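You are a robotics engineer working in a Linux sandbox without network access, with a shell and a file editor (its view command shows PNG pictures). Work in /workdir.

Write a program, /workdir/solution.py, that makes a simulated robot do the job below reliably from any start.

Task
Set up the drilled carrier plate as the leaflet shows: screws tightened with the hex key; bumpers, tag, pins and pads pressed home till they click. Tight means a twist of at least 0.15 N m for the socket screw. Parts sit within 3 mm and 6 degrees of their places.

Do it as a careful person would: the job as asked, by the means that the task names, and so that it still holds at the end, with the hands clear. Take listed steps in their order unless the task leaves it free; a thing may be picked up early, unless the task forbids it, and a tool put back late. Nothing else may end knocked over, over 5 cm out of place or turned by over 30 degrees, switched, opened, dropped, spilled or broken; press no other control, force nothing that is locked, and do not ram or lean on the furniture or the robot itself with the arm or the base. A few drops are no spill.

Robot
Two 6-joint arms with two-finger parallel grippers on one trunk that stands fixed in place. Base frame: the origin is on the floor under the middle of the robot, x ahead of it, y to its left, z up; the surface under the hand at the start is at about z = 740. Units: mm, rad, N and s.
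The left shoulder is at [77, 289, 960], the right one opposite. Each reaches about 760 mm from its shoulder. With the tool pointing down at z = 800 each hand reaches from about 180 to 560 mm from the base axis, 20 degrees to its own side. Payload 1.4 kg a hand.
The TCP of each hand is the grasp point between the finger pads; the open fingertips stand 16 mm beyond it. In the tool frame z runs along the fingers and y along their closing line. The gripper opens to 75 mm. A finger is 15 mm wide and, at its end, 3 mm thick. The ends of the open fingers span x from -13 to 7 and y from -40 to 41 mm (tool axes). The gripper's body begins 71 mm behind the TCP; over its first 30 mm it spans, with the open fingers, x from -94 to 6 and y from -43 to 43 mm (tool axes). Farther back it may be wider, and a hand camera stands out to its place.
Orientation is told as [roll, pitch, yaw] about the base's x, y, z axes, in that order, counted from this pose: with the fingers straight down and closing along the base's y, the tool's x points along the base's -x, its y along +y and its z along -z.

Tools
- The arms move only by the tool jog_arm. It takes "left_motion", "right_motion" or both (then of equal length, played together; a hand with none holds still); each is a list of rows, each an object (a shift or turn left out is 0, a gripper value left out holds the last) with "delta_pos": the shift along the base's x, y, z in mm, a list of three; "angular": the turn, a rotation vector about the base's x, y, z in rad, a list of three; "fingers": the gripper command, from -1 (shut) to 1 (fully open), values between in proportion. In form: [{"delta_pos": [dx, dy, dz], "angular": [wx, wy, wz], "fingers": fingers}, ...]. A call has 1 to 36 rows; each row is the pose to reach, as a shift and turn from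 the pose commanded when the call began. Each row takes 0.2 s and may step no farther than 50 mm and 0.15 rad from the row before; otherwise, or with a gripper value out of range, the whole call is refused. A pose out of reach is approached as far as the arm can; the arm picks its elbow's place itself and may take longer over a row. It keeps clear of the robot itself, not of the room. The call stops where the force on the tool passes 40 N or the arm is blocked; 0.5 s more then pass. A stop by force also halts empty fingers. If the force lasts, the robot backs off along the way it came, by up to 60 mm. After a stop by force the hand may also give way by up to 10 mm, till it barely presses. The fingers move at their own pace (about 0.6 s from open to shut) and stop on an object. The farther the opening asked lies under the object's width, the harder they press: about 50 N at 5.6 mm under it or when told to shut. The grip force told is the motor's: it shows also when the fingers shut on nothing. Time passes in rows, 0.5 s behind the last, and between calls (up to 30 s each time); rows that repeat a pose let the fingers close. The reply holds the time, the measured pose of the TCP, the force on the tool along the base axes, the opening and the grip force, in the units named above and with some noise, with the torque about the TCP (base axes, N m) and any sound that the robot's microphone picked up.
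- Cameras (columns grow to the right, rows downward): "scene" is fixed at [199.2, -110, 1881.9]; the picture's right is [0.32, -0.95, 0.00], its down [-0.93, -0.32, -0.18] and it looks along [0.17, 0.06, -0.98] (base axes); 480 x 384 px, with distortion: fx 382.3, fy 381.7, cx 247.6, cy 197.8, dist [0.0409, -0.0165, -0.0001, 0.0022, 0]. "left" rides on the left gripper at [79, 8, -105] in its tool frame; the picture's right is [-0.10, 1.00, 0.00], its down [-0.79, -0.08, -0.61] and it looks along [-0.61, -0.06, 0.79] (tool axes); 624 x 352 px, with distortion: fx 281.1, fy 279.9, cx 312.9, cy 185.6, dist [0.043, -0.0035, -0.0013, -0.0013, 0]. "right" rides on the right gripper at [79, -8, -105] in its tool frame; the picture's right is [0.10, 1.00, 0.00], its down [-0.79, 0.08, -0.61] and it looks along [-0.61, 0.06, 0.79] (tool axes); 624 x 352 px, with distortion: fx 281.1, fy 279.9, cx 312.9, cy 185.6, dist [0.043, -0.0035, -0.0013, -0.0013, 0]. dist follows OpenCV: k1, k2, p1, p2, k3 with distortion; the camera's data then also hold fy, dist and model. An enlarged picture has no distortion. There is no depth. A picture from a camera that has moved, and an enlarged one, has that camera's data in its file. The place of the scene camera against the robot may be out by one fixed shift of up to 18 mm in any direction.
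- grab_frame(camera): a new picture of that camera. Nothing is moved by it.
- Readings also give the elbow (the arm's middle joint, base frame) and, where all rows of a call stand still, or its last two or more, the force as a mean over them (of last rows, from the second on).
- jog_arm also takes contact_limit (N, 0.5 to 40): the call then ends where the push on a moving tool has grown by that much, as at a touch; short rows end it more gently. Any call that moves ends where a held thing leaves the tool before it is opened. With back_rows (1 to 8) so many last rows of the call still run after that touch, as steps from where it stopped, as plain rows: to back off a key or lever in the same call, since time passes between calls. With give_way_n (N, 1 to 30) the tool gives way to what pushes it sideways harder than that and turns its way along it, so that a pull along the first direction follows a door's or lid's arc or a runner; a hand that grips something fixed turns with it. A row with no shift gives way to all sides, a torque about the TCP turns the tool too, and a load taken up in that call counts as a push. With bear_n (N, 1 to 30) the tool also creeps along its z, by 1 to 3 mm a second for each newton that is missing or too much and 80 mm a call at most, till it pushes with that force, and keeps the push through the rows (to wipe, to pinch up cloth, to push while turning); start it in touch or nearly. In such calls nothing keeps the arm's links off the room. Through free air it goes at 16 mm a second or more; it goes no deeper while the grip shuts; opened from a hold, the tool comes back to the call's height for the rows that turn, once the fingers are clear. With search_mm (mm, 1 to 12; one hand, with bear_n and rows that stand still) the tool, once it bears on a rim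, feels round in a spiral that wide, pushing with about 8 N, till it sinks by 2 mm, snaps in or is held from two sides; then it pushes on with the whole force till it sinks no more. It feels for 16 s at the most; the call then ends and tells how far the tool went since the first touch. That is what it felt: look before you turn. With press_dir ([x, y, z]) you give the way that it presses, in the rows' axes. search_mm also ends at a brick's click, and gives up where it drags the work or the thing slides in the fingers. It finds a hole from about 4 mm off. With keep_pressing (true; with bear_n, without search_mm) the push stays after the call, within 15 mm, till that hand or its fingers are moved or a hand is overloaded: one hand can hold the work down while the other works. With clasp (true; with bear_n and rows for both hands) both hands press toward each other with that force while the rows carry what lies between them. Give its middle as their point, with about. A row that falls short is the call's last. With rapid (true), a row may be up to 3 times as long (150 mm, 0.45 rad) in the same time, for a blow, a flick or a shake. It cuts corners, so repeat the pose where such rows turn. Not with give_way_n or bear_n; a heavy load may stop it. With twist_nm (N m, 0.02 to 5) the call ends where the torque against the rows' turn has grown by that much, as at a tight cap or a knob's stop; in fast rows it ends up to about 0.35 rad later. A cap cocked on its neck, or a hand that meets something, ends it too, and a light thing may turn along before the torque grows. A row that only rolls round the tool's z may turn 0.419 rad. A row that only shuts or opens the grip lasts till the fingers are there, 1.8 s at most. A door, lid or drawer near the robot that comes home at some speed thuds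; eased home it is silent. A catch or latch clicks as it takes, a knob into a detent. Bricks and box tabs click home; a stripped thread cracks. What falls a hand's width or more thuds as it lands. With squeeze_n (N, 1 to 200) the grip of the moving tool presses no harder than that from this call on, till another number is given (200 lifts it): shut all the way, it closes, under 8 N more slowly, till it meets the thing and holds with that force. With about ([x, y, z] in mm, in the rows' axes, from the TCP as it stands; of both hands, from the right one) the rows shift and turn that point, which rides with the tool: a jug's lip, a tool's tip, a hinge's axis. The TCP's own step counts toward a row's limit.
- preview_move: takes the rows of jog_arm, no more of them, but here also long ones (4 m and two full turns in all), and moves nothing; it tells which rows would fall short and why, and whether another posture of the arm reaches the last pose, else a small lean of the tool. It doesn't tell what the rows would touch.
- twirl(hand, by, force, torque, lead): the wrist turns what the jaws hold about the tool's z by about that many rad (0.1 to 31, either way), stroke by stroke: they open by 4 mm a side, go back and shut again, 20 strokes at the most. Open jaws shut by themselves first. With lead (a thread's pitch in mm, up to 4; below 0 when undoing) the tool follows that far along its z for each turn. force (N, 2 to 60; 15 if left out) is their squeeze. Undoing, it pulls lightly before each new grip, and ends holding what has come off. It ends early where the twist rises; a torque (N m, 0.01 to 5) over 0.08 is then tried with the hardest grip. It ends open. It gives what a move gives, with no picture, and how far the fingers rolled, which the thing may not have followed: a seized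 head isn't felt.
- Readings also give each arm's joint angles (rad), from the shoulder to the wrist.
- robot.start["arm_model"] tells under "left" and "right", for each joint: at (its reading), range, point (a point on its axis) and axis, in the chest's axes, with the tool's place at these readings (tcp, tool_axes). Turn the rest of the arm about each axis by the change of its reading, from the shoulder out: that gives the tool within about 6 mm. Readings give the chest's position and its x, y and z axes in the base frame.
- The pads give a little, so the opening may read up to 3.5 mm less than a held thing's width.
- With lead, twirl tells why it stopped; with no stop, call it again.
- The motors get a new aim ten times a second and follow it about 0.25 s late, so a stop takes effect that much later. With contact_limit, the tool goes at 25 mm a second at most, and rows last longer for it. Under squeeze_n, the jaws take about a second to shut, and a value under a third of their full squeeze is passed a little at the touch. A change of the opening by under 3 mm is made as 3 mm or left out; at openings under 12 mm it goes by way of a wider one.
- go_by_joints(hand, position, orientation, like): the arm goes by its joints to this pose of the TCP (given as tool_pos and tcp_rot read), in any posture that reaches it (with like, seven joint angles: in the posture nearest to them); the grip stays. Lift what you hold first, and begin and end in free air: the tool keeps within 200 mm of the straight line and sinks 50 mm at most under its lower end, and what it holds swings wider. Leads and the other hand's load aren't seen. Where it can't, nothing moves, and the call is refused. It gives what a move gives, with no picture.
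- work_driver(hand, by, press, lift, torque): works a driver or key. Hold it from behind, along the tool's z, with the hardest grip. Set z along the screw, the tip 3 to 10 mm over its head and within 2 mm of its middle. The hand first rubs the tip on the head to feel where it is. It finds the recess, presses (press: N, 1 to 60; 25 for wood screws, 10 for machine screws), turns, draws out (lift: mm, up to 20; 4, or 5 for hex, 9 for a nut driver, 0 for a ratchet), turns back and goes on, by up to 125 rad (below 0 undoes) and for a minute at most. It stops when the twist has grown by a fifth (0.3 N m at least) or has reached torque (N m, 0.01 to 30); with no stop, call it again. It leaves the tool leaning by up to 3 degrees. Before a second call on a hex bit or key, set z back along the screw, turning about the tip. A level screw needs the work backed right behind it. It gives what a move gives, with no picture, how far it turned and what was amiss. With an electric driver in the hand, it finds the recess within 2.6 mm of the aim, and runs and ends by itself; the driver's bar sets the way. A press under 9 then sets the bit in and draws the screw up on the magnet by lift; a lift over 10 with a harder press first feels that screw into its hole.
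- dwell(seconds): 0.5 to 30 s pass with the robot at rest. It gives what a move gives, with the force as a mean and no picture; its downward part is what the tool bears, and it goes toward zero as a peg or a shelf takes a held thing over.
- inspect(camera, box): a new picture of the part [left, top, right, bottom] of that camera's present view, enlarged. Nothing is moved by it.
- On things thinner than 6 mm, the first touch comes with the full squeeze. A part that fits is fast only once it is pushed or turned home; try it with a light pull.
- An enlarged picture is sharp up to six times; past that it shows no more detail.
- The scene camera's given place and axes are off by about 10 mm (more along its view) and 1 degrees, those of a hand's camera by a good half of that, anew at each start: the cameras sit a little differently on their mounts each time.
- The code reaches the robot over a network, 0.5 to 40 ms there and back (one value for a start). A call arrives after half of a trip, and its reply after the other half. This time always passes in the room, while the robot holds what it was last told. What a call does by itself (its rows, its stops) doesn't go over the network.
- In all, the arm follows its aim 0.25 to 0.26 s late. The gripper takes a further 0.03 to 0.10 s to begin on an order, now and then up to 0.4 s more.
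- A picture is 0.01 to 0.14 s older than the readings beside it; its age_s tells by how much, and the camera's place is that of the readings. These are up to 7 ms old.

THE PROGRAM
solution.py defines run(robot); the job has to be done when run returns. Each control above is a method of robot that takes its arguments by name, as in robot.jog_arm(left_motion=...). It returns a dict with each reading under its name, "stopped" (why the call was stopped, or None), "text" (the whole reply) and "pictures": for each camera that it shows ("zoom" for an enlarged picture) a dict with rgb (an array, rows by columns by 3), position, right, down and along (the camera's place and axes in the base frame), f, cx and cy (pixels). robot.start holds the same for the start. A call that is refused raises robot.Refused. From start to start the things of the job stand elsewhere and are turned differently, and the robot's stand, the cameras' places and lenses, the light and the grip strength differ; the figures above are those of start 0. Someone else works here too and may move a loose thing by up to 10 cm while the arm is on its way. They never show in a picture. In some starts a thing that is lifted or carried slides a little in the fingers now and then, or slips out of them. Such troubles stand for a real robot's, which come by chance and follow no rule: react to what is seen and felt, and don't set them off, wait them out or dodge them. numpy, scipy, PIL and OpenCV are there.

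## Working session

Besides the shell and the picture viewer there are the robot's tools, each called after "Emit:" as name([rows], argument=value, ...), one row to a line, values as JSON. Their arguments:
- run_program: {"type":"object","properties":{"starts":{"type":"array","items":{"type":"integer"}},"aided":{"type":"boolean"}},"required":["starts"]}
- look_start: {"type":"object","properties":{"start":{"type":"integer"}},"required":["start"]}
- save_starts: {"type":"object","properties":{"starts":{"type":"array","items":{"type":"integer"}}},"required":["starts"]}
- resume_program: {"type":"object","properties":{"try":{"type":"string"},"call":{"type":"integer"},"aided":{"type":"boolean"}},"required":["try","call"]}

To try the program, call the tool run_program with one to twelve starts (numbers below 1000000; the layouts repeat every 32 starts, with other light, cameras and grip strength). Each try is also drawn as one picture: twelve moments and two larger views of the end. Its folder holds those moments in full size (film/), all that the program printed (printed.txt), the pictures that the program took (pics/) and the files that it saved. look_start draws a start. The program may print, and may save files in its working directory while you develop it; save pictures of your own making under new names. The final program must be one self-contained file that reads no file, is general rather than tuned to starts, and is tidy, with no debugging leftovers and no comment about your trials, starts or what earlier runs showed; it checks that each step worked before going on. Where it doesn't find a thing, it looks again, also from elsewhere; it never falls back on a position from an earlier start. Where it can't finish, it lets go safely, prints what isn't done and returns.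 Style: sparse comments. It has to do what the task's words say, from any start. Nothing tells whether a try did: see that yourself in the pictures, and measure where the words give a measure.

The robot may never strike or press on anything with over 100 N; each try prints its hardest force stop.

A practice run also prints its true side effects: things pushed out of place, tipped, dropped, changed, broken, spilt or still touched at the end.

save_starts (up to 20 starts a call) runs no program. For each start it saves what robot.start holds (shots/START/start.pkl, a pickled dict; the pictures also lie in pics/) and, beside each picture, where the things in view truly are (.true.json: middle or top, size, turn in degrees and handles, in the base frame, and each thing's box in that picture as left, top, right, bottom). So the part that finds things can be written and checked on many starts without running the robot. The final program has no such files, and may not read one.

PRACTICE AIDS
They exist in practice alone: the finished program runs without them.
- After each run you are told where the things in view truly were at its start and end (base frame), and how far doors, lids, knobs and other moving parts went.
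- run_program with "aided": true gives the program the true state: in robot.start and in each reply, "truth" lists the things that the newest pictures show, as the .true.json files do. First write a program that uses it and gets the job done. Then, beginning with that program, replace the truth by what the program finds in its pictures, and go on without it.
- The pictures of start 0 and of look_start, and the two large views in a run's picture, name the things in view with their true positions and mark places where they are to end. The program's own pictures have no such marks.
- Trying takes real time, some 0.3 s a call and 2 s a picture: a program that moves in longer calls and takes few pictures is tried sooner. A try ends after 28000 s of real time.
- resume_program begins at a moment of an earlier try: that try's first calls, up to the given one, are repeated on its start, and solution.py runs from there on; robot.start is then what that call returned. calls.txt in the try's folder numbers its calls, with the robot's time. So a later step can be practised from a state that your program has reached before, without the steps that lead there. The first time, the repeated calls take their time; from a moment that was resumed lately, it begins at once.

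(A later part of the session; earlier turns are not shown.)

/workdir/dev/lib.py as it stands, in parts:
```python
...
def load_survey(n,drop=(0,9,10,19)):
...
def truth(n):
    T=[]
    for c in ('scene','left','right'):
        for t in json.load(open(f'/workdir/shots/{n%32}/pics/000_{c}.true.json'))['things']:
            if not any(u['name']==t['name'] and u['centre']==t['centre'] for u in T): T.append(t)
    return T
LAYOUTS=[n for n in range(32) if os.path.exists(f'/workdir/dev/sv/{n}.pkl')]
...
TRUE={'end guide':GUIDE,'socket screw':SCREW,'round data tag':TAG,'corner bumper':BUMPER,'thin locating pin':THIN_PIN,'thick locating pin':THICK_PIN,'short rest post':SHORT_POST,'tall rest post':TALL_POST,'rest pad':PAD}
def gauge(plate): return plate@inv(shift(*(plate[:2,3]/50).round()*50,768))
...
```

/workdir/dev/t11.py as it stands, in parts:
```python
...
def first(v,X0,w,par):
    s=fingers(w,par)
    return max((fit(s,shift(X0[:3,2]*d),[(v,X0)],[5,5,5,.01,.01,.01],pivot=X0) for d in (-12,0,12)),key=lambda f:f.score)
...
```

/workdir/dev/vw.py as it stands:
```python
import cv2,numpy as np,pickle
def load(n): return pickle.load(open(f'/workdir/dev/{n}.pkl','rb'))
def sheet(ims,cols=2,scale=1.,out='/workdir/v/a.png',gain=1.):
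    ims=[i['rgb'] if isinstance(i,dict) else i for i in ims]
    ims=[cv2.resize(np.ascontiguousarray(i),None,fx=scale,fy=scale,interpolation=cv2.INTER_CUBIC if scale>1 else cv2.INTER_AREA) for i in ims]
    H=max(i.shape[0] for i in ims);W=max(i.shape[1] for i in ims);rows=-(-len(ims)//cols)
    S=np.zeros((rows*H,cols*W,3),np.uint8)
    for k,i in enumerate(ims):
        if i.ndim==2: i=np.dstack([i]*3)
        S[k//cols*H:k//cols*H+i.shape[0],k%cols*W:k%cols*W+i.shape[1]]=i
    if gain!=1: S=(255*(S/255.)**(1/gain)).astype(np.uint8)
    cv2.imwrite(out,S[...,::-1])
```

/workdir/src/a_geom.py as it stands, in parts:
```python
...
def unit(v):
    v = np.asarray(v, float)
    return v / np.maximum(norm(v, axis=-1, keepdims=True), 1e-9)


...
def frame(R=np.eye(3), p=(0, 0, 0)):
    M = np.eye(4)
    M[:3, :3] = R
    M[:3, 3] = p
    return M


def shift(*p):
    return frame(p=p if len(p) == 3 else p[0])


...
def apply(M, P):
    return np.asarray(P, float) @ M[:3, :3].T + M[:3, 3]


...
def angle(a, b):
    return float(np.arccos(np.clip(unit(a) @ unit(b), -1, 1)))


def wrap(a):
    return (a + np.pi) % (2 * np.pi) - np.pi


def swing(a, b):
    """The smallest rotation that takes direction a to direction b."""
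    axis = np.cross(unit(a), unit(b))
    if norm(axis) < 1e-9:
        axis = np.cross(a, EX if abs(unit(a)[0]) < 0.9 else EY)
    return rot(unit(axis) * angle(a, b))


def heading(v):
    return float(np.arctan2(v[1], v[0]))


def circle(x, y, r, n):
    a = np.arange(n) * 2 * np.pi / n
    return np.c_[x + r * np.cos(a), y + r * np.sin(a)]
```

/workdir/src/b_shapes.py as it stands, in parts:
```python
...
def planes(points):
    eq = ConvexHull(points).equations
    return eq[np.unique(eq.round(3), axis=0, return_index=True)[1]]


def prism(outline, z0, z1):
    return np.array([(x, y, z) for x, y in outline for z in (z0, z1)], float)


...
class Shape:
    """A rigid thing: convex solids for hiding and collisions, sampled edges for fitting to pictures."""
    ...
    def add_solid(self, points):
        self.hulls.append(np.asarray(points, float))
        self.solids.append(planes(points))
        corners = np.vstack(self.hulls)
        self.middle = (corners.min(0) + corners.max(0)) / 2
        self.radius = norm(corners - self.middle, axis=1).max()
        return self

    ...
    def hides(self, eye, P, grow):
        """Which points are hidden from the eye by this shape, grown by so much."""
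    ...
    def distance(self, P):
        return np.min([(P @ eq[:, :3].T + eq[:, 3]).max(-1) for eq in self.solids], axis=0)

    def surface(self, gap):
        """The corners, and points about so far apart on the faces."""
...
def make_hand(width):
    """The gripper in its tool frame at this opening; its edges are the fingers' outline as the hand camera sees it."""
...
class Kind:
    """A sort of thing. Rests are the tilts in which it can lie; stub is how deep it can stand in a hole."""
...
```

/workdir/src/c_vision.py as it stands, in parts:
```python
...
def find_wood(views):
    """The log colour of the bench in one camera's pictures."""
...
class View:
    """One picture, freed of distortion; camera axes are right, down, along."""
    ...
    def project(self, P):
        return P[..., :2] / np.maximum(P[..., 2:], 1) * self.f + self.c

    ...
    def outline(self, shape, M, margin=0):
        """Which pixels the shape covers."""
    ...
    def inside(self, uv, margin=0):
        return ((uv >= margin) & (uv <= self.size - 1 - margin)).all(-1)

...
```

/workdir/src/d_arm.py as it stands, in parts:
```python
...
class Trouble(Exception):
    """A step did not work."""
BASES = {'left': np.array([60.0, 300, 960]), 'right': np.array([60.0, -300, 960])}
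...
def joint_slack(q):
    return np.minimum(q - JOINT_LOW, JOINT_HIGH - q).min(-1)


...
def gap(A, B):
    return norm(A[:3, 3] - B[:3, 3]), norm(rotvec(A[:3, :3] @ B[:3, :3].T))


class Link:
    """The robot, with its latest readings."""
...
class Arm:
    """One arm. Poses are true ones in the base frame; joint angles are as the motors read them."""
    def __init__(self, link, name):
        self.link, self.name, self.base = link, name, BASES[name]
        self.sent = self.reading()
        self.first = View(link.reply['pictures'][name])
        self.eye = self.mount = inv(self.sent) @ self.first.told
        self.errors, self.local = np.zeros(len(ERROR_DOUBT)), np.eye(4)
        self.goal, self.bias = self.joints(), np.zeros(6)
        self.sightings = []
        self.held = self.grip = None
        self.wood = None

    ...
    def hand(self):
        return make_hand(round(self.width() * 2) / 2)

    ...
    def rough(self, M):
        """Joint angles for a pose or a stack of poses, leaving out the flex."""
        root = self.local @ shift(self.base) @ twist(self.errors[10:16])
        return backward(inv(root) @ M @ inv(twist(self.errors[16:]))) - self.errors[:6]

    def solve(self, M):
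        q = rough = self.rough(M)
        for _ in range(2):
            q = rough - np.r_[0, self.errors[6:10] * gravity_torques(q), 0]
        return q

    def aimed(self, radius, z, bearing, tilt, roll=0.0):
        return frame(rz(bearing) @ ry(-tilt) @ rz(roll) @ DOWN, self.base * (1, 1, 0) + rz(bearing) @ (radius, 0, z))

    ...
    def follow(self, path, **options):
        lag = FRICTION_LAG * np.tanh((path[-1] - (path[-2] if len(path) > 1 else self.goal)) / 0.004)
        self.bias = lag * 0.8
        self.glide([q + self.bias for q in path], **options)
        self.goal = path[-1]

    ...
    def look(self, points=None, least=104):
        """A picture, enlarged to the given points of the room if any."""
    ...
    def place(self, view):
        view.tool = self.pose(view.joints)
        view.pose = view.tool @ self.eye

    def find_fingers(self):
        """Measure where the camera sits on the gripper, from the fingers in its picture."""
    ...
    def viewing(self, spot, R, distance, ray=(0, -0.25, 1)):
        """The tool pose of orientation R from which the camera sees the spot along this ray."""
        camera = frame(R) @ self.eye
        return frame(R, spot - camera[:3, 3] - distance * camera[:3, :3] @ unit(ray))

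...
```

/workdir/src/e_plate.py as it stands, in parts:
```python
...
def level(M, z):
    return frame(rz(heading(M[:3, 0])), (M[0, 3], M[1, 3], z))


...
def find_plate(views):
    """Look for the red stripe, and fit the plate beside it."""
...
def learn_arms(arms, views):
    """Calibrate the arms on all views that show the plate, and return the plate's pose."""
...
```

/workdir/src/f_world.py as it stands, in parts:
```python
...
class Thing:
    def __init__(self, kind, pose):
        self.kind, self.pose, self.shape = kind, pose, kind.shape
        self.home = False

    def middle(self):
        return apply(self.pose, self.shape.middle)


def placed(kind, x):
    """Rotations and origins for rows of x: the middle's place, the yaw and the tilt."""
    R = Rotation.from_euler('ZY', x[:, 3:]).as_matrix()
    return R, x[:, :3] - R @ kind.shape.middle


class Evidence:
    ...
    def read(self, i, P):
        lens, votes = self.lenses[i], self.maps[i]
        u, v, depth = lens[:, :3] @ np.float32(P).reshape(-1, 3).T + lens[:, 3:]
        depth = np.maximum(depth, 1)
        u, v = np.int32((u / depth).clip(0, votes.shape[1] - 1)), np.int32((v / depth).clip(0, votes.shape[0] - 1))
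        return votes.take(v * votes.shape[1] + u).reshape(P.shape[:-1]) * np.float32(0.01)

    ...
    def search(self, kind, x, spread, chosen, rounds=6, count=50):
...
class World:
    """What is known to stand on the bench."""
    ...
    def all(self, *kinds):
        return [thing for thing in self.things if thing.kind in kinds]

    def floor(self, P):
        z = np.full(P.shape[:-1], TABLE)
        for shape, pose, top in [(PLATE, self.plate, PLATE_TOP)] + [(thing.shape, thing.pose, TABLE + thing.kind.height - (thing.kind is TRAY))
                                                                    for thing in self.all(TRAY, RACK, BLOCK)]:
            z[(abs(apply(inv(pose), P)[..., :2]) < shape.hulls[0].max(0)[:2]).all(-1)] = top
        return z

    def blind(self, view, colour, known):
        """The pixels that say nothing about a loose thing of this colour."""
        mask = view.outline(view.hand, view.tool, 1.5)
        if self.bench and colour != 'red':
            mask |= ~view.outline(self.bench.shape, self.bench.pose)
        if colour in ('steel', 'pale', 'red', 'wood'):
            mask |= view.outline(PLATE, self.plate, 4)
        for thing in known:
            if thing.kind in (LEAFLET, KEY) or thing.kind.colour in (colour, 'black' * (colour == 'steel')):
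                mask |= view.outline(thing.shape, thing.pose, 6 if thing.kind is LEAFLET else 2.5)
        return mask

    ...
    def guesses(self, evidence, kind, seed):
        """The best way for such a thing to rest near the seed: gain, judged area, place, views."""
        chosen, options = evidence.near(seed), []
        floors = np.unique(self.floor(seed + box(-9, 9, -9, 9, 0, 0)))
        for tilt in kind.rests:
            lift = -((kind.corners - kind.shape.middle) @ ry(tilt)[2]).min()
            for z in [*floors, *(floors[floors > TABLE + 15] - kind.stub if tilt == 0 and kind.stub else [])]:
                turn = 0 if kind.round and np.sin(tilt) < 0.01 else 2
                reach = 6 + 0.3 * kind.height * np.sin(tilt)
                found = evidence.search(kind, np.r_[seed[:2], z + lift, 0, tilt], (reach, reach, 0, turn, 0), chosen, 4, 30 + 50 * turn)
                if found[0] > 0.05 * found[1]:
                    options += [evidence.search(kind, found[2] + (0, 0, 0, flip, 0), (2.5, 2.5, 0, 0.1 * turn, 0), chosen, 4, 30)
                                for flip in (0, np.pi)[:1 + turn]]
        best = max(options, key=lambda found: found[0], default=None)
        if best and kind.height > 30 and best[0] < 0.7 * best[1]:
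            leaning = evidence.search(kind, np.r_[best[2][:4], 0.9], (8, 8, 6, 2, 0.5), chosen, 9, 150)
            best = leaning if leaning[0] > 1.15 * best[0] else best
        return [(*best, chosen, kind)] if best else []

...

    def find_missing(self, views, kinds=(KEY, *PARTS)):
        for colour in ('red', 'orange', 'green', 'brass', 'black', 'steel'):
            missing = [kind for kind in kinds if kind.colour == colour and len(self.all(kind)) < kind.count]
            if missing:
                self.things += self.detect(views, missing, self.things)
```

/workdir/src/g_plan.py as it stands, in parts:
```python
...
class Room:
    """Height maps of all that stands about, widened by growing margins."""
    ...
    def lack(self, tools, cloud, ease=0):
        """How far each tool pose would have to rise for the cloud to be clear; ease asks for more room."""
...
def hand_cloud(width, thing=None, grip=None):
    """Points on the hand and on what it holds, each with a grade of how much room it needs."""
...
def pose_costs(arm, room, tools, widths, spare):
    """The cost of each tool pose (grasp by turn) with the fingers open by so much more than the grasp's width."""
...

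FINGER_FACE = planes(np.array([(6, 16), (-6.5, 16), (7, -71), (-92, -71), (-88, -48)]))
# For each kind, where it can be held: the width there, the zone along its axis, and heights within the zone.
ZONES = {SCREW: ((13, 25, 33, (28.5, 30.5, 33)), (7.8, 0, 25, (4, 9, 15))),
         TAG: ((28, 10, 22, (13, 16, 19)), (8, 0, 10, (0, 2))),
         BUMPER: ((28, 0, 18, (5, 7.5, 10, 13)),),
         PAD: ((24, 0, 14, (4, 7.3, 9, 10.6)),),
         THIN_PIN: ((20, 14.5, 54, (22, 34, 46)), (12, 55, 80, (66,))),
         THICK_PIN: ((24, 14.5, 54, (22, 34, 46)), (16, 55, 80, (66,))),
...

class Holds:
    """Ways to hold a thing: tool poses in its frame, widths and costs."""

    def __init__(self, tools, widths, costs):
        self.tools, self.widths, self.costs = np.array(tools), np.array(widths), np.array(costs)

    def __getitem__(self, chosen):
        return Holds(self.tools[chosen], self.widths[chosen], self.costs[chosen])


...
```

```bash
cd /workdir; export OMP_NUM_THREADS=1 OPENBLAS_NUM_THREADS=1; python3 - <<'E'
p='src/g_plan.py';s=open(p).read()
s=s[:s.index("class Holds:")]
s=s.replace("FINGER_FACE = planes(np.array([(6, 16), (-6.5, 16), (7, -71), (-92, -71), (-88, -48)]))","FINGER_FACE = planes(np.array([(6, 16), (-6.5, 16), (7, -71), (-92, -71), (-88, -48), (-32, -14)]))")
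s+='''def off_finger(P):
    return (P[:, ::2] @ FINGER_FACE[:, :2].T + FINGER_FACE[:, 2]).max(1)


class Leg:
    """A stretch of a thing's route, in one hand. The grasp is the tool's pose in the thing's frame."""

    def __init__(self, arm, grasp, width, cost, take=None, before=None, leave=None, aloft=False):
        self.arm, self.grasp, self.width, self.cost = arm, grasp, width, cost
        self.take, self.before, self.leave, self.aloft = take, before, leave, aloft

    def chain(self):
        return (self.before.chain() if self.before else []) + [self]


@functools.lru_cache
def grasps(kind):
    found, points = [], kind.shape.surface(2.5)
    for zone, (width, z0, z1, heights) in enumerate(ZONES[kind]):
        across = zone and not kind.round
        axis = np.outer(np.arange(z0 + 0.25, z1, 0.5), EZ)
        for height, lean, depth in itertools.product(heights, np.radians(np.arange(-180, 180, 15)), (10, 13, 15.5) if kind is SCREW else (10,)):
            R = rz(across * np.pi / 2) @ ry(-lean) @ DOWN
            grasp = frame(R, height * EZ - depth * R[:, 2])
            touch = 0.5 * np.sum(off_finger(apply(inv(grasp), axis)) < -0.3)
            body = apply(inv(grasp), points)
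            if touch < 5 or body[:, 2].min() < -55 or (off_finger(body[abs(body[:, 1]) > width / 2 + 0.3]) < 1.8).any():
                continue
            if kind is GUIDE and across and height - 6 * np.cos(lean) - 6 * abs(np.sin(lean)) > 2.4:
                continue
            found.append(Leg(None, grasp, width, 0.12 * max(0, 14 - touch) * kind.round + 0.015 * abs(height - kind.shape.middle[2]) +
                             0.1 * (depth - 10) + (1.5 if across and kind is GUIDE else 0.3 * zone)))
    return found


def spins(count):
    return np.array([frame(rz(a)) for a in np.arange(count) * 2 * np.pi / count])


def stack(legs):
    return np.array([leg.grasp for leg in legs]), np.array([leg.width for leg in legs]), np.array([leg.cost for leg in legs])


def stances(arm, room, kind, pose, legs, spare, exact=False):
    """For each leg, the cheapest tool pose at a thing in this pose, and its cost; exact keeps the grasp unturned."""
    grasp, widths, _ = stack(legs)
    tools = pose @ spins(24 if kind.round else 1 if exact else 2) @ grasp[:, None]
    costs = pose_costs(arm, room, tools, widths, spare)
    costs += 1.6 * (1 + tools[..., 2, 2]) + 4 * np.maximum(-tools[..., 2, 0] - 0.55, 0) + 0.25 * (1 + tools[..., 0, 0])
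    if abs(pose[2, 2]) < 0.9:
        costs += 6 * abs(tools[..., 2, 1])
    best = costs.argmin(1)
    return tools[np.arange(len(legs)), best], costs.min(1)


def pickups(arms, room, kind, pose, before=None, leave=None, cost=0):
    found = []
    for arm in arms:
        for option, tool, extra in zip(grasps(kind), *stances(arm, room, kind, pose, grasps(kind), 9)):
            if np.isfinite(extra):
                grasp = option.grasp if kind.round else inv(pose) @ tool
                found.append(Leg(arm, grasp, option.width, cost + option.cost + extra, tool, before, leave))
    return found


def setdowns(room, kind, pose, legs):
    """The legs that can put the thing in this pose, each as (cost, leg, tool pose)."""
    found = []
    for arm in dict.fromkeys(leg.arm for leg in legs):
        own = [leg for leg in legs if leg.arm is arm]
        found += [(leg.cost + extra, leg, tool) for leg, tool, extra in zip(own, *stances(arm, room, kind, pose, own, 7, True))]
    return sorted((option for option in found if np.isfinite(option[0])), key=lambda option: option[0])


def relays(world, arms, room, kind, legs):
    """The legs that follow from setting the thing down on a free spot."""
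    spots = np.mgrid[240:560:10, -160:161:10, 0:1].reshape(3, -1).T * 1.0
    floors = world.floor(spots[:, None] + np.c_[circle(0, 0, kind.shape.radius + 6, 8), np.zeros(8)])
    spots[:, 2] = floors[:, 0]
    free = room.lack(np.array([shift(spot) for spot in spots]), (np.float32(prism(circle(0, 0, kind.shape.radius, 8), 2, 2)), np.full(16, 2)), 1) < 10
    spots, found = spots[free & (np.ptp(floors, axis=1) == 0)], []
    for _ in range(5):
        if len(spots):
            spot = spots[np.argmin(norm(spots[:, :2] - (370, 0), axis=1))]
            spots = spots[norm(spots - spot, axis=1) > 60]
            for spin in spins(1 if kind.round else 8):
                pose = shift(spot) @ spin
                for cost, leg, tool in setdowns(room, kind, pose, legs)[:1]:
                    found += pickups(arms, room, kind, pose, leg, tool, cost + 2)
    return found


def meetings(kind):
    """Poses between the arms in which a thing can change hands, by direction of its axis and turn about it."""
    k = np.arange(40) + 0.5
    axes = [frame(rz(2.4 * i) @ ry(np.arccos(1 - i / 20))) for i in k]
    return np.array([shift(x, 0, z) @ R @ spins(8) @ shift(-kind.shape.middle * EZ) for x, z in ((340, 1000), (430, 960)) for R in axes])


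def meeting_costs(arm, room, poses, legs):
    tools = poses @ stack(legs)[0][:, None, None]
    slack = np.minimum(joint_slack(arm.rough(tools)), joint_slack(arm.rough(tools @ shift(0, 0, -45))) + 0.1)
    wrist = (tools @ (-44, 0, -166, 1))[..., :3]
    good = (slack > 0.25) & (wrist[..., 1] * np.sign(arm.base[1]) > 45) & (wrist[..., 2] > 930) & (wrist[..., 0] > 200)
    good &= (tools @ (90, 0, -120, 1))[..., 2] > 890
    looks_up = 0.79 * tools[..., 2, 2] - 0.61 * tools[..., 2, 0]
    return np.float32(np.where(good, 2 * np.maximum(0.6 - slack, 0) + 0.8 * (1 + looks_up), np.inf))


def handovers(arms, room, kind, legs, options):
    """The legs that follow from passing the thing to the other hand, which takes it by one of the options."""
    poses, found = meetings(kind), []
    for giver, taker in (arms, arms[::-1]):
        given = sorted((leg for leg in legs if leg.arm is giver), key=lambda leg: leg.cost)[:40]
        if not given or not options[taker]:
            continue
        give, take = meeting_costs(giver, room, poses, given), meeting_costs(taker, room, poses, options[taker])
        turns = np.arange(0, 8, 1 if kind.round else 4)
        for option, costs in zip(options[taker], take):
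            total = give[:, None] + np.stack([np.roll(costs, -turn, 1) for turn in turns])
            cheapest = total.min((2, 3)) + stack(given)[2][:, None]
            best = None
            for g, t in zip(*np.unravel_index(np.argsort(cheapest, axis=None), cheapest.shape)):
                if cheapest[g, t] >= (best[0] if best else np.inf):
                    break
                apart = hands_apart(given[g], option, turns[t])
                cost = cheapest[g, t] + 0.3 * max(0, 9 - apart)
                if apart > 3 and (not best or cost < best[0]):
                    best = cost, g, t
            if best:
                cost, g, t = best
                pose = poses[np.unravel_index(total[g, t].argmin(), costs.shape)]
                grasp = spins(8)[turns[t]] @ option.grasp
                found.append(Leg(taker, grasp, option.width, cost + option.cost + 3, pose @ grasp, given[g], pose @ given[g].grasp, True))
    return found


FINGER_POINTS = make_hand(0).surface(200)


def hands_apart(first, second, turn):
    """The clearance between two hands on one thing, each part way open."""
    relative = inv(first.grasp) @ frame(rz(turn * np.pi / 4)) @ second.grasp
    if norm(relative[:3, 3]) < 9:
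        return 0
    least = np.inf
    for a, b, M in ((first, second, relative), (second, first, inv(relative))):
        for spare in (0, 9):
            least = min(least, make_hand(a.width + 9 - spare).distance(apply(M, sparse_cloud(b.width + spare))).min())
            if least < 3:
                return least
    return least


@functools.lru_cache(50)
def sparse_cloud(width):
    points = hand_cloud(width)[0]
    return points[np.unique(points // np.where(points[:, 2:] > -5, 1, np.where(points[:, 2:] > -45, 9, 30)), axis=0, return_index=True)[1]]


def plan_route(world, arms, thing, seats):
    """The cheapest way to bring the thing into one of the seats: its legs, the seat, and the last tool pose."""
    kind, room = thing.kind, Room(world, thing)
    legs = [Leg(arm, inv(arm.grip), arm.span, 0) for arm in arms if arm.held is thing] or pickups(arms, room, kind, thing.pose)
    for depth in range(3):
        ends = [(*end, seat) for seat in seats for end in setdowns(room, kind, seat.pose, legs)[:1]]
        if ends:
            cost, leg, tool, seat = min(ends, key=lambda end: end[0])
            return cost, leg.chain(), seat, tool
        further = relays(world, arms, room, kind, legs) if legs and kind in (GUIDE, BUMPER, PAD) and depth < 2 else []
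        if not further and depth < 2:
            options = {}
            for arm in arms:
                own = [Leg(arm, option.grasp, option.width, option.cost) for option in grasps(kind)]
                options[arm] = [leg for seat in seats for _, leg, _ in setdowns(room, kind, seat.pose, own)[:14]]
                options[arm] += [leg for leg in own if depth == 0 and round(12 * angle(leg.grasp[:3, 2], EZ) / np.pi) % 3 == 0]
            further = handovers(arms, room, kind, legs, options)
        legs = further
    return None


class Seat:
    """Where a part belongs: its pose there, and how far above that it first meets its counterpart."""

    def __init__(self, world, name, kind, x, y, z, entry, yaw=0.0):
        self.name, self.kind, self.entry, self.thing = name, kind, entry, None
        self.local = frame(rz(yaw), (x, y, z))
        self.pose = world.plate @ self.local


def make_steps(world):
    """The leaflet's steps, each a list of seats."""
    def hole(name, kind, depth):
        return Seat(world, name, kind, *HOLES[name][:2], -depth, depth)

    posts = {'D': SHORT_POST, 'E': SHORT_POST, 'A': TALL_POST, 'C': TALL_POST}
    return [[Seat(world, name, GUIDE, 0, side * 123.3, 0, 11, side * np.pi / 2) for name, side in (('left', 1), ('right', -1))],
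            [hole(name, SCREW, 0) for name in ('left', 'right')],
            [hole('tag', TAG, 10)] + [Seat(world, f'corner {i + 1}', BUMPER, x, y, 0, 13) for i, (x, y) in enumerate(STUDS)],
            [hole('thin', THIN_PIN, 14.5), hole('thick', THICK_PIN, 14.5)],
            [hole(name, kind, 14.5) for name, kind in posts.items()],
            [Seat(world, name, PAD, *HOLES[name][:2], kind.height - 22.5, 8) for name, kind in posts.items()]]
'''
s=s.replace("FINGER_POINTS = make_hand(0).surface(200)\n\n\n","")
open(p,'w').write(s)
E
cat > dev/t30.py <<'E'
from lib import *
def true_world(n):
    arms,views,d=load_survey(n);plate=d['plate'];G=gauge(plate)
    K={k.name:k for k in (LEAFLET,TRAY,RACK,BLOCK,KEY,*PARTS)}
    W=World.__new__(World);W.plate=plate;W.things=[]
    W.bench=Thing(Kind('bench','wood',1,Shape().add_solid(box(-213,482,-615,606,-1,0))),level(plate,TABLE))
    seen=[Thing(K[k],p) for k,p in pickle.load(open(f'/workdir/dev/sv/things{n}.pkl','rb'))]
    for t in truth(n):
        k=TRUE[t['name']];tilt=np.radians(t['tilt']);c=apply(G,t['centre']);yaw=np.radians(t['yaw'])
        near=[x for x in seen if x.kind is k and norm(x.middle()-c)<12]
        if t['tilt']>20 and near: yaw=heading(near[0].pose[:3,2]) if abs(near[0].pose[2,2])<.95 else 0
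        R,o=placed(k,np.r_[c,yaw,tilt][None]);th=Thing(k,frame(R[0],o[0]))
        if t['tilt']<5 and k is not THIN_PIN: th.pose[2,3]=W0(th.pose[2,3])
        W.things.append(th)
    for x in seen:
        if len(W.all(x.kind))<x.kind.count and all(norm(x.middle()-y.middle())>15 or x.kind in (LEAFLET,TRAY,RACK,BLOCK,KEY) for y in W.things): W.things.append(x)
    for a in arms: a.held=None
    return W,arms
W0=lambda z:min((740,748,750,760,768),key=lambda f:abs(f-z))
def lean(g): return round(np.degrees(np.arctan2(-g[2,0],-g[2,2])))
if __name__=='__main__':
  for n in [int(a) for a in sys.argv[1:]] or LAYOUTS:
    W,arms=true_world(n);t0=time.time();out=[]
    for step in make_steps(W):
        while step:
            kind=step[0].kind;seats=[s for s in step if s.kind is kind]
            th=[t for t in W.all(kind) if not t.home]
            plans=[(p,t) for t in th[:1] for p in [plan_route(W,arms,t,seats)] if p]
            if not plans:
                out.append(f"NONE({kind.name} {th and th[0].middle().round()} t{th and np.degrees(angle(th[0].pose[:3,2],EZ)).round()})");seat=seats[0];t=th and th[0]
            else:
                (cost,legs,seat,tool),t=min(plans,key=lambda p:p[0][0])
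                if len(legs)>1 or cost>6: out.append(kind.name+':'+''.join(('^' if l.aloft else '_')+l.arm.name[0]+str(lean(l.grasp)) for l in legs)+f'={cost:.0f}')
            step.remove(seat)
            if t: t.pose=seat.pose;t.home=True
    print(n,W.plate[:2,3].round(),f'{time.time()-t0:.0f}s',' '.join(out),flush=True)
E
cd dev; python3 t30.py 0 2 4 13
```

```text
0 [458.  39.] 4s end guide:_r30_l0=3
2 [504.  45.] 7s end guide:_r15_l-15=3 screw:_l90^r15=7 bumper:_r0_l15=2
4 [458.   5.] 10s screw:_l75^r135^l30=12 screw:_l-90^r0=6
13 [490.  61.] 6s end guide:_r30_l0=5 screw:_l-90^r-15=7
```

```bash
cd /workdir/dev; export OMP_NUM_THREADS=1 OPENBLAS_NUM_THREADS=1; sed -i 's/if len(legs)>1 or cost>6:/if len(legs)>1 or cost>3.2 or abs(lean(legs[0].grasp))>40:/; s/out.append(kind.name+/out.append(kind.name.split()[-1][:5]+/' t30.py; (python3 t30.py 0 2 4 5 6 7 8 9 10 11 12 13 14 15 > /tmp/o1 2>&1 & python3 t30.py 16 17 18 19 20 21 22 23 24 25 26 27 29 30 31 > /tmp/o2 2>&1; wait); cat /tmp/o1 /tmp/o2
```

```text
0 [458.  39.] 4s guide:_r30_l0=3 screw:_r-45=3 screw:_l-45=4 pin:_l60=3
2 [504.  45.] 9s guide:_r15_l-15=3 screw:_l90^r15=7 screw:_l-45=3 bumpe:_r45=3 bumpe:_r0_l15=2 pin:_l60=3 pad:_r45=3
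4 [458.   5.] 13s guide:_r45=5 screw:_l75^r135^l30=12 screw:_l-90^r0=6 bumpe:_r45=3 pin:_l-45=3 pad:_r45=3
5 [544. 101.] 5s guide:_r45_l0=6 screw:_l120^r30=8 screw:_l-45=3 NONE(bumper [690.  88. 749.] t0.0) bumpe:_r45=3 pin:_l75=5 post:_l45=2 pad:_r45=4 pad:_r0_l30=3
6 [399.  95.] 4s guide:_r45=4 screw:_l-60=4 screw:_l60=5 pin:_l105^r15=5
7 [505. 140.] 5s guide:_r0_l0=2 guide:_r15_l30=3 screw:_l60=4 NONE(screw [650. 240. 744.] t84.0) NONE(bumper [ 755. -202.  749.] t0.0) bumpe:_r45=4 pin:_l75=5 pad:_r45=3
8 [548. 101.] 8s NONE(end guide [ 733. -216.  749.] t0.0) screw:_l-45=3 screw:_l90^r30=8 bumpe:_r45=5 bumpe:_l45=3 pin:_l120^r45=6 NONE(black post [710.  90. 777.] t0.0) pad:_r45=4
9 [404.  50.] 5s screw:_l45=3 NONE(screw [] t[]) tag:_l-30^r-135^l0=13 pin:_l-105^r-15=5
10 [392.  94.] 9s guide:_r0_l0=2 screw:_l-90^r-15=6 screw:_l-75^r-135^l0=12 pin:_l75=5 post:_l120^r30=7
11 [552.  48.] 4s NONE(end guide [ 706. -221.  749.] t0.0) NONE(end guide [ 711. -364.  749.] t0.0) screw:_l60=4 NONE(screw [523. 320. 776.] t180.0) NONE(bumper [694.   8. 749.] t0.0) bumpe:_r45=3 pin:_r-45=3 post:_l45=3 NONE(pad [ 712. -116.  747.] t0.0) pad:_r0_l30=3 pad:_r45=3
12 [439.   7.] 9s screw:_l60=4 screw:_l-90^r0=6 bumpe:_r45=3 pin:_l75=6 post:_l120^r15=5
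13 [490.  61.] 4s guide:_r30_l0=5 screw:_l-45=4 screw:_l-90^r-15=7 bumpe:_r45=3 pin:_l-45=4
14 [490.  49.] 4s guide:_r0_l-15=2 screw:_l60=4 screw:_l-30=4 tag:_l30^r-135^l0=12 NONE(bumper [661.  77. 749.] t0.0) NONE(bumper [678. -79. 749.] t0.0) pin:_l-90^r30=5 pad:_r45=3 pad:_r45=3
15 [495. 109.] 4s guide:_r15_l0=3 screw:_l60=5 screw:_l60=4 bumpe:_r15_l15=2 pin:_l-45=4 pad:_r45=3 pad:_r45=4 pad:_r45=3
16 [507.  99.] 4s NONE(end guide [689.  -1. 749.] t0.0) guide:_r45_l30=6 screw:_l-45=3 screw:_l-45=5 bumpe:_r45=3 pin:_l-45=2 post:_l-45=1 NONE(pad [ 752. -320.  747.] t0.0) NONE(pad [ 760. -139.  747.] t0.0)
17 [506.  26.] 7s guide:_r0_l15=3 screw:_r-45=3 screw:_l120^r45=11 bumpe:_r45=3 bumpe:_r0_l30=3 pin:_r-45=3 pad:_r45=3
18 [405. 152.] 13s guide:_r-30_l0=4 screw:_l-90^r0=11 screw:_l165^r60=8 bumpe:_r45=3 pin:_r-45=3
19 [436. 103.] 8s NONE(end guide [598.   5. 749.] t0.0) screw:_l-90^r0=6 screw:_l60=4 bumpe:_r45=3 bumpe:_r0_l0=2 pin:_l105^r30=5
20 [452. 107.] 12s guide:_r45_l15=6 guide:_r15_l0=3 screw:_r90^l15=7 screw:_l90^r0=7 pin:_l90^r135^l0=12 post:_l-45=2
21 [508.  42.] 9s guide:_r0_l-15=3 screw:_l-75^r15=9 NONE(screw [467. 320. 776.] t180.0) bumpe:_r45=3 NONE(bumper [ 744. -380.  749.] t0.0) NONE(thick pin [664.  15. 752.] t90.0) post:_l45=2
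22 [502.  54.] 7s guide:_r45=4 screw:_l90^r-15=9 screw:_l60=4 NONE(bumper [661.  40. 749.] t0.0) bumpe:_r45=3 pin:_l60=3 post:_l45=3 pad:_l45=3
23 [501.   9.] 8s guide:_r45=4 screw:_l-90^r0=8 screw:_l-90^r45=8 bumpe:_r45=4 pin:_l-45=3 post:_l45=4 post:_l45=3
24 [503.  89.] 8s guide:_r30_l0=4 screw:_l-180^r-45=7 screw:_l60=4 bumpe:_r45=3 NONE(bumper [ 753. -270.  749.] t0.0) bumpe:_l45=3 pin:_l60=4
25 [438.  58.] 10s guide:_r45=3 screw:_l90^r0=7 screw:_r-75^l0=7 pin:_l75=6 post:_l120^r15=5 pad:_r45=3
26 [491.  58.] 5s NONE(end guide [ 766. -225.  749.] t0.0) screw:_l-45=3 screw:_l-90^r0=9 NONE(bumper [654.  77. 749.] t0.0) bumpe:_r45=3 pin:_l-60^r-30=5 pad:_r45=3
27 [395. 151.] 7s screw:_l-90^r0=6 screw:_l105^r45=10 bumpe:_r45=3 pin:_l-60^r-30=5 pad:_l45=4
29 [387.  52.] 5s guide:_r0_l0=2 screw:_l90^r0=8 screw:_l-45=3 bumpe:_r45=3 pin:_r-45=4
30 [449.  45.] 8s guide:_r0_l0=2 screw:_l-90^r0=7 screw:_l60=4 tag:_l-165^r-15=8 bumpe:_r45=3 pin:_r-45=3 post:_l60=3 pad:_r45=4
31 [457.  53.] 7s guide:_r30_l-15=3 screw:_l-45=3 screw:_l-45=4 bumpe:_r15_l15=2 pin:_r135^l30=6 post:_l120^r30=7 pad:_r45=3
```

```bash
cd /workdir; export OMP_NUM_THREADS=1 OPENBLAS_NUM_THREADS=1; cat > src/h_moves.py <<'E'


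# ---------------------------------------------------------------- moving about and looking round

def parked(arm):
    return arm.solve(arm.aimed(270, 1010, 0.6 * np.sign(arm.base[1]), 0))


def perch(arm, room, cloud, M, extra):
    """Poses that lead up from M until the hand is clear of everything, and then so many steps up and inward."""
    path = [M]
    while len(path) < 40:
        clear = room.lack(M[None], cloud, 3)[0] <= 0
        if clear and not extra:
            break
        extra -= clear
        inward = unit((arm.base - M[:3, 3]) * (1, 1, 0))
        for pull in range(8 * (clear or len(path) > 8), 60, 4):
            up = shift(10 * EZ + pull * inward) @ M
            if joint_slack(arm.rough(up)) > 0.08 and room.lack(up[None], cloud)[0] <= max(0, room.lack(M[None], cloud)[0]):
                break
        else:
            break
        M = up
        path.append(M)
    return path


def free_path(arm, room, cloud, start, end):
    """Joint angles for a way between two poses that keeps clear of the room."""
    def clear(a, b):
        poses = np.array([arm.pose(q) for q in np.linspace(a, b, int(abs(a - b).max() / 0.05) + 3)])
        lack = room.lack(poses, cloud, 3)
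        return lack.max() <= max(4, lack[0], lack[-1])

    for extra in (0, 2, 5, 9, 14):
        up, down = ([arm.solve(M) for M in perch(arm, room, cloud, pose, extra)] for pose in (start, end))
        middle = arm.solve(arm.aimed(300, 1000, (up[-1][0] + down[-1][0]) / 2, 0.1, (up[-1][5] + down[-1][5]) / -2))
        if clear(up[-1], down[-1]):
            return up[1:] + down[::-1]
        if extra > 2 and clear(up[-1], middle) and clear(middle, down[-1]):
            return up[1:] + [middle] + down[::-1]
    raise Trouble('there is no free way for the arm')


class Worker:
    """Both arms, and what they know of the bench."""

    def __init__(self, robot):
        self.link = Link(robot)
        self.arms = [Arm(self.link, name) for name in BASES]
        self.world, self.rng = None, np.random.default_rng(0)

    def other(self, arm):
        return self.arms[arm is self.arms[0]]

    def travel(self, arm, M, width=None, alone=True):
        if alone:
            self.park(self.other(arm))
        start = arm.pose(arm.goal)
        arm.local = np.eye(4) if gap(start, M)[0] > 120 else arm.local
        cloud = hand_cloud(max(arm.width(), width or 0), arm.held, arm.grip)
        arm.follow(free_path(arm, Room(self.world, arm.held), cloud, arm.pose(arm.goal), M), width=width, step=35 if arm.held else 42, rest=2)

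    def park(self, arm):
        if abs(arm.goal - parked(arm)).max() > 0.1:
            self.travel(arm, arm.pose(parked(arm)), alone=False)

    def calibration_poses(self, arm, plate):
        options = []
        for _ in range(400):
            spot = apply(plate, (0, self.rng.uniform(-90, 90), 0))
            tilt, side, roll = self.rng.uniform((-0.3, -0.3, -1.2), (0.7, 0.3, 1.2))
            M = arm.viewing(spot, rz(heading(spot - arm.base)) @ ry(-tilt) @ rx(side) @ rz(roll) @ DOWN, self.rng.uniform(250, 330))
            if (joint_slack(arm.rough(M)) > 0.2 and 900 < M[2, 3] < 990 and 250 < M[0, 3] < plate[0, 3] + 30
                    and M[1, 3] * np.sign(arm.base[1]) > -130 and (M @ arm.eye)[0, 3] > 200):
                options.append(arm.rough(M))
        options = np.array(options).reshape(-1, 6)
        picks = [np.median(options, axis=0)]
        for _ in range(min(7, len(options))):
            picks.append(options[np.min([norm((options - q) * (1.5, 1, 1, 1, 1, 0.6), axis=1) for q in picks], axis=0).argmax()])
        return picks[1:]

    def survey(self):
        """Look over the bench, calibrate on the plate, and find the things."""
        views = []
        for arm in self.arms:
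            arm.follow([parked(arm)], rest=2, width=75)
        for arm in self.arms:
            own, sure = [], arm.find_fingers()
            for radius, z, tilt, bearings in ((290, 960, -0.35, (0.5, 0.05, -0.4, -0.85)), (430, 950, 0.12, (-0.8, -0.4, 0, 0.4))):
                for bearing in bearings:
                    arm.follow([arm.solve(arm.aimed(radius, z, bearing * np.sign(arm.base[1]), tilt))], rest=2, step=45)
                    sure = sure or arm.find_fingers()
                    own.append(arm.look())
            for view in own:
                arm.place(view)
            arm.wood, found = find_wood(own), find_plate(own)
            if not found or not sure:
                arm.follow([parked(arm)])
                raise Trouble(f'the {arm.name} camera does not find the plate or its own fingers')
            poses = self.calibration_poses(arm, level(found.pose, PLATE_TOP))
            while poses:
                arm.follow([poses.pop(int(np.argmin([abs(q - arm.goal).max() for q in poses])))], rest=2, step=45)
                own.append(arm.look())
            arm.follow([parked(arm)], step=45)
            views += own
        self.world = World(learn_arms(self.arms, views), views)
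        self.stock_take(views)

    def look_at(self, spot, earlier=(), arms=None):
        """A picture of the spot from well above the things, from a side that the earlier views lack."""
        room, options = Room(self.world), []
        sides = [unit(view.pose[:3, 3] - spot) for view in earlier if norm(view.pose[:3, 3] - spot) < 330]
        for arm in arms or self.arms:
            if arm.held is None:
                draws = self.rng.uniform((-0.6, -0.4, -1.6, 200, -0.4), (0.5, 0.4, 1.6, 380, 0.1), (300, 5))
                tools = np.array([arm.viewing(spot, rz(heading(spot - arm.base)) @ ry(-tilt) @ rx(side) @ rz(roll) @ DOWN, far, (0, up, 1))
                                  for tilt, side, roll, far, up in draws])
                good = (joint_slack(arm.rough(tools)) > 0.2) & (tools[:, 2, 3] > 880) & (tools[:, 1, 3] * np.sign(arm.base[1]) > -130)
                good[good] = room.lack(tools[good], hand_cloud(75), 3) < -15
                for M, far in zip(tools[good], draws[good, 3]):
                    side = unit((M @ arm.eye)[:3, 3] - spot)
                    cost = far / 150 - 2 * side[2] - 1.5 * min([0.6] + [angle(side, old) for old in sides]) + 0.25 * abs(arm.rough(M) - arm.goal).max()
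                    options.append((cost, arm, M))
        if not options:
            return []
        _, arm, M = min(options, key=lambda option: option[0])
        self.travel(arm, M, 75)
        return [arm.look()]

    def look_round(self, views, count):
        """More pictures, of the stretches of the bench that the views show least."""
        world, grid = self.world, self.world.grid(25)[1:, 1:].reshape(-1, 3) + 15 * EZ
        grid = grid[(grid[:, 0] > 190) & (np.min([norm((grid - base)[:, :2], axis=1) for base in BASES.values()], axis=0) < 760)]
        for thing in world.all(LEAFLET):
            at = apply(inv(thing.pose), grid)
            grid = grid[(at[:, 0] < -100) | (abs(at[:, 1]) > 230)]
        seen = sum((world.coverage(view, grid) for view in views), np.zeros(len(grid)))
        near = np.exp(-(norm(grid[:, None] - grid, axis=2) / 90) ** 2)
        for _ in range(count):
            i = np.argmax(near @ np.exp(-seen))
            new = self.look_at(grid[i], views)
            seen += 0.3 * near[i] + sum(world.coverage(view, grid) for view in new)
            views += new

    def stock_take(self, views):
        """Find every thing, looking again where one is missing or unsure."""
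        world = self.world
        self.look_round(views, 5)
        for attempt in range(3):
            world.find_missing(views)
            unsure = [thing for thing in world.things if thing.fill < 0.66 - 0.12 * attempt]
            if attempt == 2 or not unsure and not world.missing():
                break
            for thing in sorted(unsure, key=lambda thing: thing.middle()[1])[:8]:
                views += self.look_at(thing.middle(), views)
                world.things.remove(thing)
            self.look_round(views, 5 if len(world.missing()) > len(unsure) else 0)
        for arm in self.arms:
            self.park(arm)
        return views
E
python3 - <<'E'
p='/workdir/src/f_world.py';s=open(p).read()
s=s.replace("        self.home = False\n","        self.home, self.fill = False, 1.0\n")
s=s.replace("""    def find_missing(self""","""    def coverage(self, view, P):
        uv = view.project(apply(inv(view.pose), P))
        shown = view.inside(uv, 8)
        shown[shown] = ~view.outline(view.hand, view.tool, 3)[tuple(np.int32(uv[shown]).T[::-1])]
        for thing in self.all(LEAFLET, BLOCK):
            shown &= ~thing.shape.hides(apply(inv(thing.pose), view.pose[:3, 3]), apply(inv(thing.pose), P), 5)
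        return shown * np.minimum(1.5, (330 / norm(P - view.pose[:3, 3], axis=1)) ** 2)

    def missing(self):
        return [kind for kind in (KEY, *PARTS) for _ in range(kind.count - len(self.all(kind)))]

    def find_missing(self""")
s=s.replace("""            for z in [*floors, *(floors[floors > TABLE + 15] - kind.stub if tilt == 0 and kind.stub else [])]:""",
"""            for z in floors if tilt or not kind.stub or not self.over_hole(kind, seed) else [floors.max() - kind.stub]:""")
s=s.replace("""    def blind(self""","""    def over_hole(self, kind, point):
        holes = [apply(thing.pose, (x, y, 0)) for thing in self.all(RACK) for x, y, _ in RACK_HOLES]
        return any(norm((hole - point)[:2]) < 18 for hole in (holes if kind is not KEY else [thing.middle() for thing in self.all(BLOCK)]))

    def blind(self""")
s=s.replace("""                    options += [evidence.search(kind, found[2] + (0, 0, 0, flip, 0), (2.5, 2.5, 0, 0.1 * turn, 0), chosen, 4, 30)
                                for flip in (0, np.pi)[:1 + turn]]
        best = max(options, key=lambda found: found[0], default=None)""","""                    options += [evidence.search(kind, found[2] + (0, 0, 0, flip, 0), (2.5, 2.5, 0, 0.1 * turn, 0), chosen, 4, 30)
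                                for flip in (0, np.pi)[:1 + turn]]
        best = max(options, key=lambda found: found[0] * (1 if found[2][4] == kind.rests[0] else 0.92), default=None)""")
open(p,'w').write(s)
p='/workdir/src/d_arm.py';s=open(p).read()
s=s.replace("self.held = self.grip = None\n        self.wood = None","self.held = self.grip = self.span = self.wood = None")
open(p,'w').write(s)
E
cat > dev/harness.py <<'E'
import lib,io
from lib import *
KINDS={k.name:k for k in (LEAFLET,TRAY,RACK,BLOCK,KEY,*PARTS)}
class P(pickle.Pickler):
    def persistent_id(s,o):
        if isinstance(o,Kind) and o.name in KINDS: return ('k',o.name)
        if isinstance(o,Shape):
            for k in KINDS.values():
                if o is k.shape: return ('s',k.name)
        if isinstance(o,Spy): return ('r','')
class U(pickle.Unpickler):
    def persistent_load(s,i): return KINDS[i[1]] if i[0]=='k' else KINDS[i[1]].shape if i[0]=='s' else s.robot
class Spy:
    def __init__(s,robot): s.robot,s.start,s.Refused,s.n,s.log=robot,robot.start,robot.Refused,0,open('log.txt','w')
    def __getattr__(s,name):
        def f(**a):
            t0=time.time();r=getattr(s.robot,name)(**a);s.n+=1
            extra=r['text'] if name not in('jog_arm','inspect','grab_frame') or r.get('stopped') or any(w in r['text'].lower() for w in('click','thud','crack','heard','sound','short')) else ''
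            extra=' | '.join(l for l in extra.split('\n') if not l.startswith(('left_','right_','chest','t:')))
            print(s.n,name,r.get('t'),{k:(len(v) if 'motion' in k else v) for k,v in a.items()},extra[:400],file=s.log,flush=True);return r
        return f
def startno(): return int(os.getcwd().split('start')[-1].split('_')[0])
def checkpoint(job,tag=''):
    spy=job.link.robot;os.makedirs('/workdir/dev/ck',exist_ok=True)
    job.link.reply={k:v for k,v in job.link.reply.items() if k not in('pictures','truth')}
    with open(f"/workdir/dev/ck/{startno()}_{job.link.reply['t']:.1f}.pkl",'wb') as f: P(f).dump((job,spy.n))
    print(f"CK {tag} call {spy.n} t {job.link.reply['t']:.1f} cpu {time.process_time():.0f}",flush=True)
def load_ck(path,robot=None):
    with open(path,'rb') as f: u=U(f);u.robot=robot;return u.load()
def restore(robot):
    spy=Spy(robot)
    if robot.start['t']==0: return None,spy
    c=min(glob.glob(f'/workdir/dev/ck/{startno()}_*.pkl'),key=lambda p:(round(abs(float(p.split('_')[-1][:-4])-robot.start['t']),1),-os.path.getmtime(p)))
    job,spy.n=load_ck(c,spy);print('resumed',os.path.basename(c),'at',robot.start['t']);job.link.reply=robot.start if 'left_tool_pos' in robot.start else job.link.reply
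    return job,spy
def keep(views,name):
    pickle.dump([{k:v for k,v in w.__dict__.items() if k not in('arm','hand','tones')}|dict(name=w.arm.name,eye=w.arm.eye,wood=w.arm.wood,width=2*w.hand.hulls[0][0,1]) for w in views],open(name,'wb'))
def kept(name):
    out=[]
    for d in pickle.load(open(name,'rb')):
        v=View.__new__(View);v.__dict__.update(d);v.hand=make_hand(d['width']);v.arm=type('A',(),dict(wood=d['wood'],name=d['name'],eye=d['eye']));out.append(v)
    return out
def check_world(W,n):
    G=inv(gauge(W.plate));msg=[]
    for t in truth(n):
        k=TRUE[t['name']];c=[(norm(apply(G,x.middle())-t['centre']),i,x) for i,x in enumerate(W.all(k))]
        if not c or min(c)[0]>8: msg.append(f"MISS {k.name} {t['centre']} {min(c)[0] if c else 0:.0f}");continue
        e,_,x=min(c);tilt=np.degrees(angle(x.pose[:3,2],EZ))
        if abs(tilt-t['tilt'])>9: msg.append(f"tilt {k.name} {tilt:.0f}/{t['tilt']}")
        elif k is GUIDE and abs(wrap(heading((G@x.pose)[:3,0])-np.radians(t['yaw'])))>.15: msg.append(f"yaw {np.degrees(heading((G@x.pose)[:3,0])):.0f}/{t['yaw']}")
    return msg+[f'count {k.name} {len(W.all(k))}' for k in (LEAFLET,TRAY,RACK,BLOCK,KEY,*PARTS) if len(W.all(k))!=k.count]
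E
cat > solution.py <<'E'
import sys
sys.path.insert(0,'/workdir/dev')
from harness import *
exec(open('/workdir/dev/drive.py').read())
E
cat > dev/drive.py <<'E'
def run(robot):
    job,spy=restore(robot)
    if job is None:
        job=Worker(spy);job.survey();print(check_world(job.world,startno()),[(x.kind.name,round(x.fill,2)) for x in job.world.things if x.fill<.66]);checkpoint(job,'survey')
    L,R=job.arms;views=[];poses=[]
    # right hand upright in the middle, seen by the left camera
    for roll in (0.,-1.57,1.2):
        M=frame(rz(0.6+roll)@DOWN,(330,-90,900));job.travel(R,M,20,alone=False)
        spot=apply(M,(40,0,-80))
        for hd,el,far in ((-1.5,0.,330),(-1.1,.25,330)):
            d=rz(hd)@ry(el)@EX;best=None
            for r in np.arange(0,6.28,.2):
                Rr=swing(L.eye[:3,2],d);Rr=rot(d*r)@Rr;T=L.viewing(spot,Rr,far,(0,-.15,1));s=joint_slack(L.rough(T))
                if Room(job.world).lack(T[None],hand_cloud(75),3)[0]<0 and (best is None or s>best[0]): best=s,T
            if best and best[0]>.15:
                job.travel(L,best[1],75,alone=False);views.append(L.look(apply(M,box(-100,110,-40,40,-170,20))));poses.append(R.pose())
                views.append(L.look(apply(M,box(50,110,-20,20,-145,-90))));poses.append(R.pose())
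            else: print('no view',roll,hd,best and best[0])
    for v,p in zip(views,poses): v.other=p;v.other_eye=R.eye
    keep(views,'/workdir/dev/hand.pkl')
E
```

```text
(no output)
```

Emit:
run_program(starts=[0])

```text
start 0: the program ran to its end; ended at 243 s after 112 calls; force stops 0; side effects: none; picture: runs/013_start0/film.png
truly, at the start (base frame, mm): tall rest post middle [414.0, 237.0, 776.0], turned -124.0 degrees; tall rest post middle [291.0, 165.0, 776.0], turned 169.0 degrees; short rest post middle [289.0, 355.0, 766.0], turned 116.0 degrees; short rest post middle [275.0, 302.0, 766.0], turned -35.0 degrees; end guide middle [464.0, -449.0, 749.0], turned -19.0 degrees; end guide middle [655.0, -388.0, 749.0], turned 153.0 degrees; rest pad middle [597.0, -49.0, 747.0], turned 4.0 degrees; rest pad middle [496.0, -141.0, 747.0], turned 92.0 degrees; rest pad middle [340.0, -182.0, 755.0], turned 68.0 degrees; rest pad middle [280.0, -227.0, 747.0], turned -113.0 degrees; thin locating pin middle [407.0, 338.0, 792.0], turned -89.0 degrees; thick locating pin middle [350.0, 500.0, 752.0], turned 113.0 degrees; round data tag middle [442.0, 457.0, 751.0], turned 156.0 degrees; corner bumper middle [413.0, -359.0, 757.0], turned 11.0 degrees; corner bumper middle [498.0, -195.0, 749.0], turned 140.0 degrees; corner bumper middle [572.0, -209.0, 749.0], turned -111.0 degrees
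truly, at the end (base frame, mm): tall rest post middle [414.0, 237.0, 776.0], turned -124.0 degrees; tall rest post middle [291.0, 165.0, 776.0], turned 169.0 degrees; short rest post middle [289.0, 355.0, 766.0], turned 116.0 degrees; short rest post middle [275.0, 302.0, 766.0], turned -35.0 degrees; end guide middle [464.0, -449.0, 749.0], turned -19.0 degrees; end guide middle [655.0, -388.0, 749.0], turned 153.0 degrees; rest pad middle [597.0, -49.0, 747.0], turned 4.0 degrees; rest pad middle [496.0, -141.0, 747.0], turned 92.0 degrees; rest pad middle [340.0, -182.0, 755.0], turned 68.0 degrees; rest pad middle [280.0, -227.0, 747.0], turned -113.0 degrees; thin locating pin middle [407.0, 338.0, 792.0], turned -89.0 degrees; thick locating pin middle [350.0, 500.0, 752.0], turned 113.0 degrees; round data tag middle [442.0, 457.0, 751.0], turned 156.0 degrees; corner bumper middle [413.0, -359.0, 757.0], turned 11.0 degrees; corner bumper middle [498.0, -195.0, 749.0], turned 140.0 degrees; corner bumper middle [572.0, -209.0, 749.0], turned -111.0 degrees
['MISS thin pin [407.0, 338.0, 792.0] 185', 'MISS thick pin [350.0, 500.0, 752.0] 176'] [('gold post', np.float64(0.62)), ('black post', np.float64(0.65)), ('thick pin', np.float64(0.43))]
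CK survey call 91 t 180.9 cpu 59
```

```bash
cd /workdir/dev; export OMP_NUM_THREADS=1 OPENBLAS_NUM_THREADS=1; grep -v "jog_arm.*} $\|inspect\|grab_frame" ../runs/013_start0/log.txt | head; python3 - <<'E'
from harness import *
vs=kept('hand.pkl');ims=[]
for v in vs:
    im=cv2.resize((255*(v.rgb/255.)**.55).astype('u1'),None,fx=1,fy=1)
    for h in make_hand(20).hulls:
        uv=v.project(apply(inv(v.pose)@v.other,h));cv2.polylines(im,[cv2.convexHull(np.int32(uv*8))],True,(255,0,255),1,cv2.LINE_AA,3)
    c=v.project(apply(inv(v.pose)@v.other,v.other_eye[:3,3]));cv2.circle(im,np.int32(c),3,(255,255,0))
    ims.append(im);print(v.size,apply(inv(v.other),v.pose[:3,3]))
sheet(ims,3)
E
```

```text
6 jog_arm 7.2 {'left_motion': 7} left hand out of reach, approached as far as the arm can: row 3 (row 3: joint 4 at its end (1 is at the shoulder); short by 8.0 mm and 0.052 rad) | left joints allow a turn about the tool's z of: [2.094, -2.094]
40 jog_arm 49.1 {'right_motion': 7} right hand out of reach, approached as far as the arm can: row 3 (row 3: joint 4 at its end (1 is at the shoulder); short by 8.0 mm and 0.052 rad) | right joints allow a turn about the tool's z of: [2.094, -2.094]
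[624 350] [-122.04  307.17  -74.05]
[624 350] [-121.99  307.09  -74.06]
[624 350] [  -4.32  326.08 -168.45]
[624 350] [  -4.32  326.08 -168.45]
[624 350] [ 323.94  147.21 -157.17]
[624 350] [ 323.94  147.21 -157.17]
[624 350] [ 325.04   17.92 -238.57]
[624 350] [ 325.04   17.92 -238.57]
[624 350] [-311.81  -26.97  -56.17]
[624 350] [-311.81  -26.97  -56.17]
[624 350] [-293.04  106.65 -127.96]
[624 350] [-293.05  106.66 -128.06]
```

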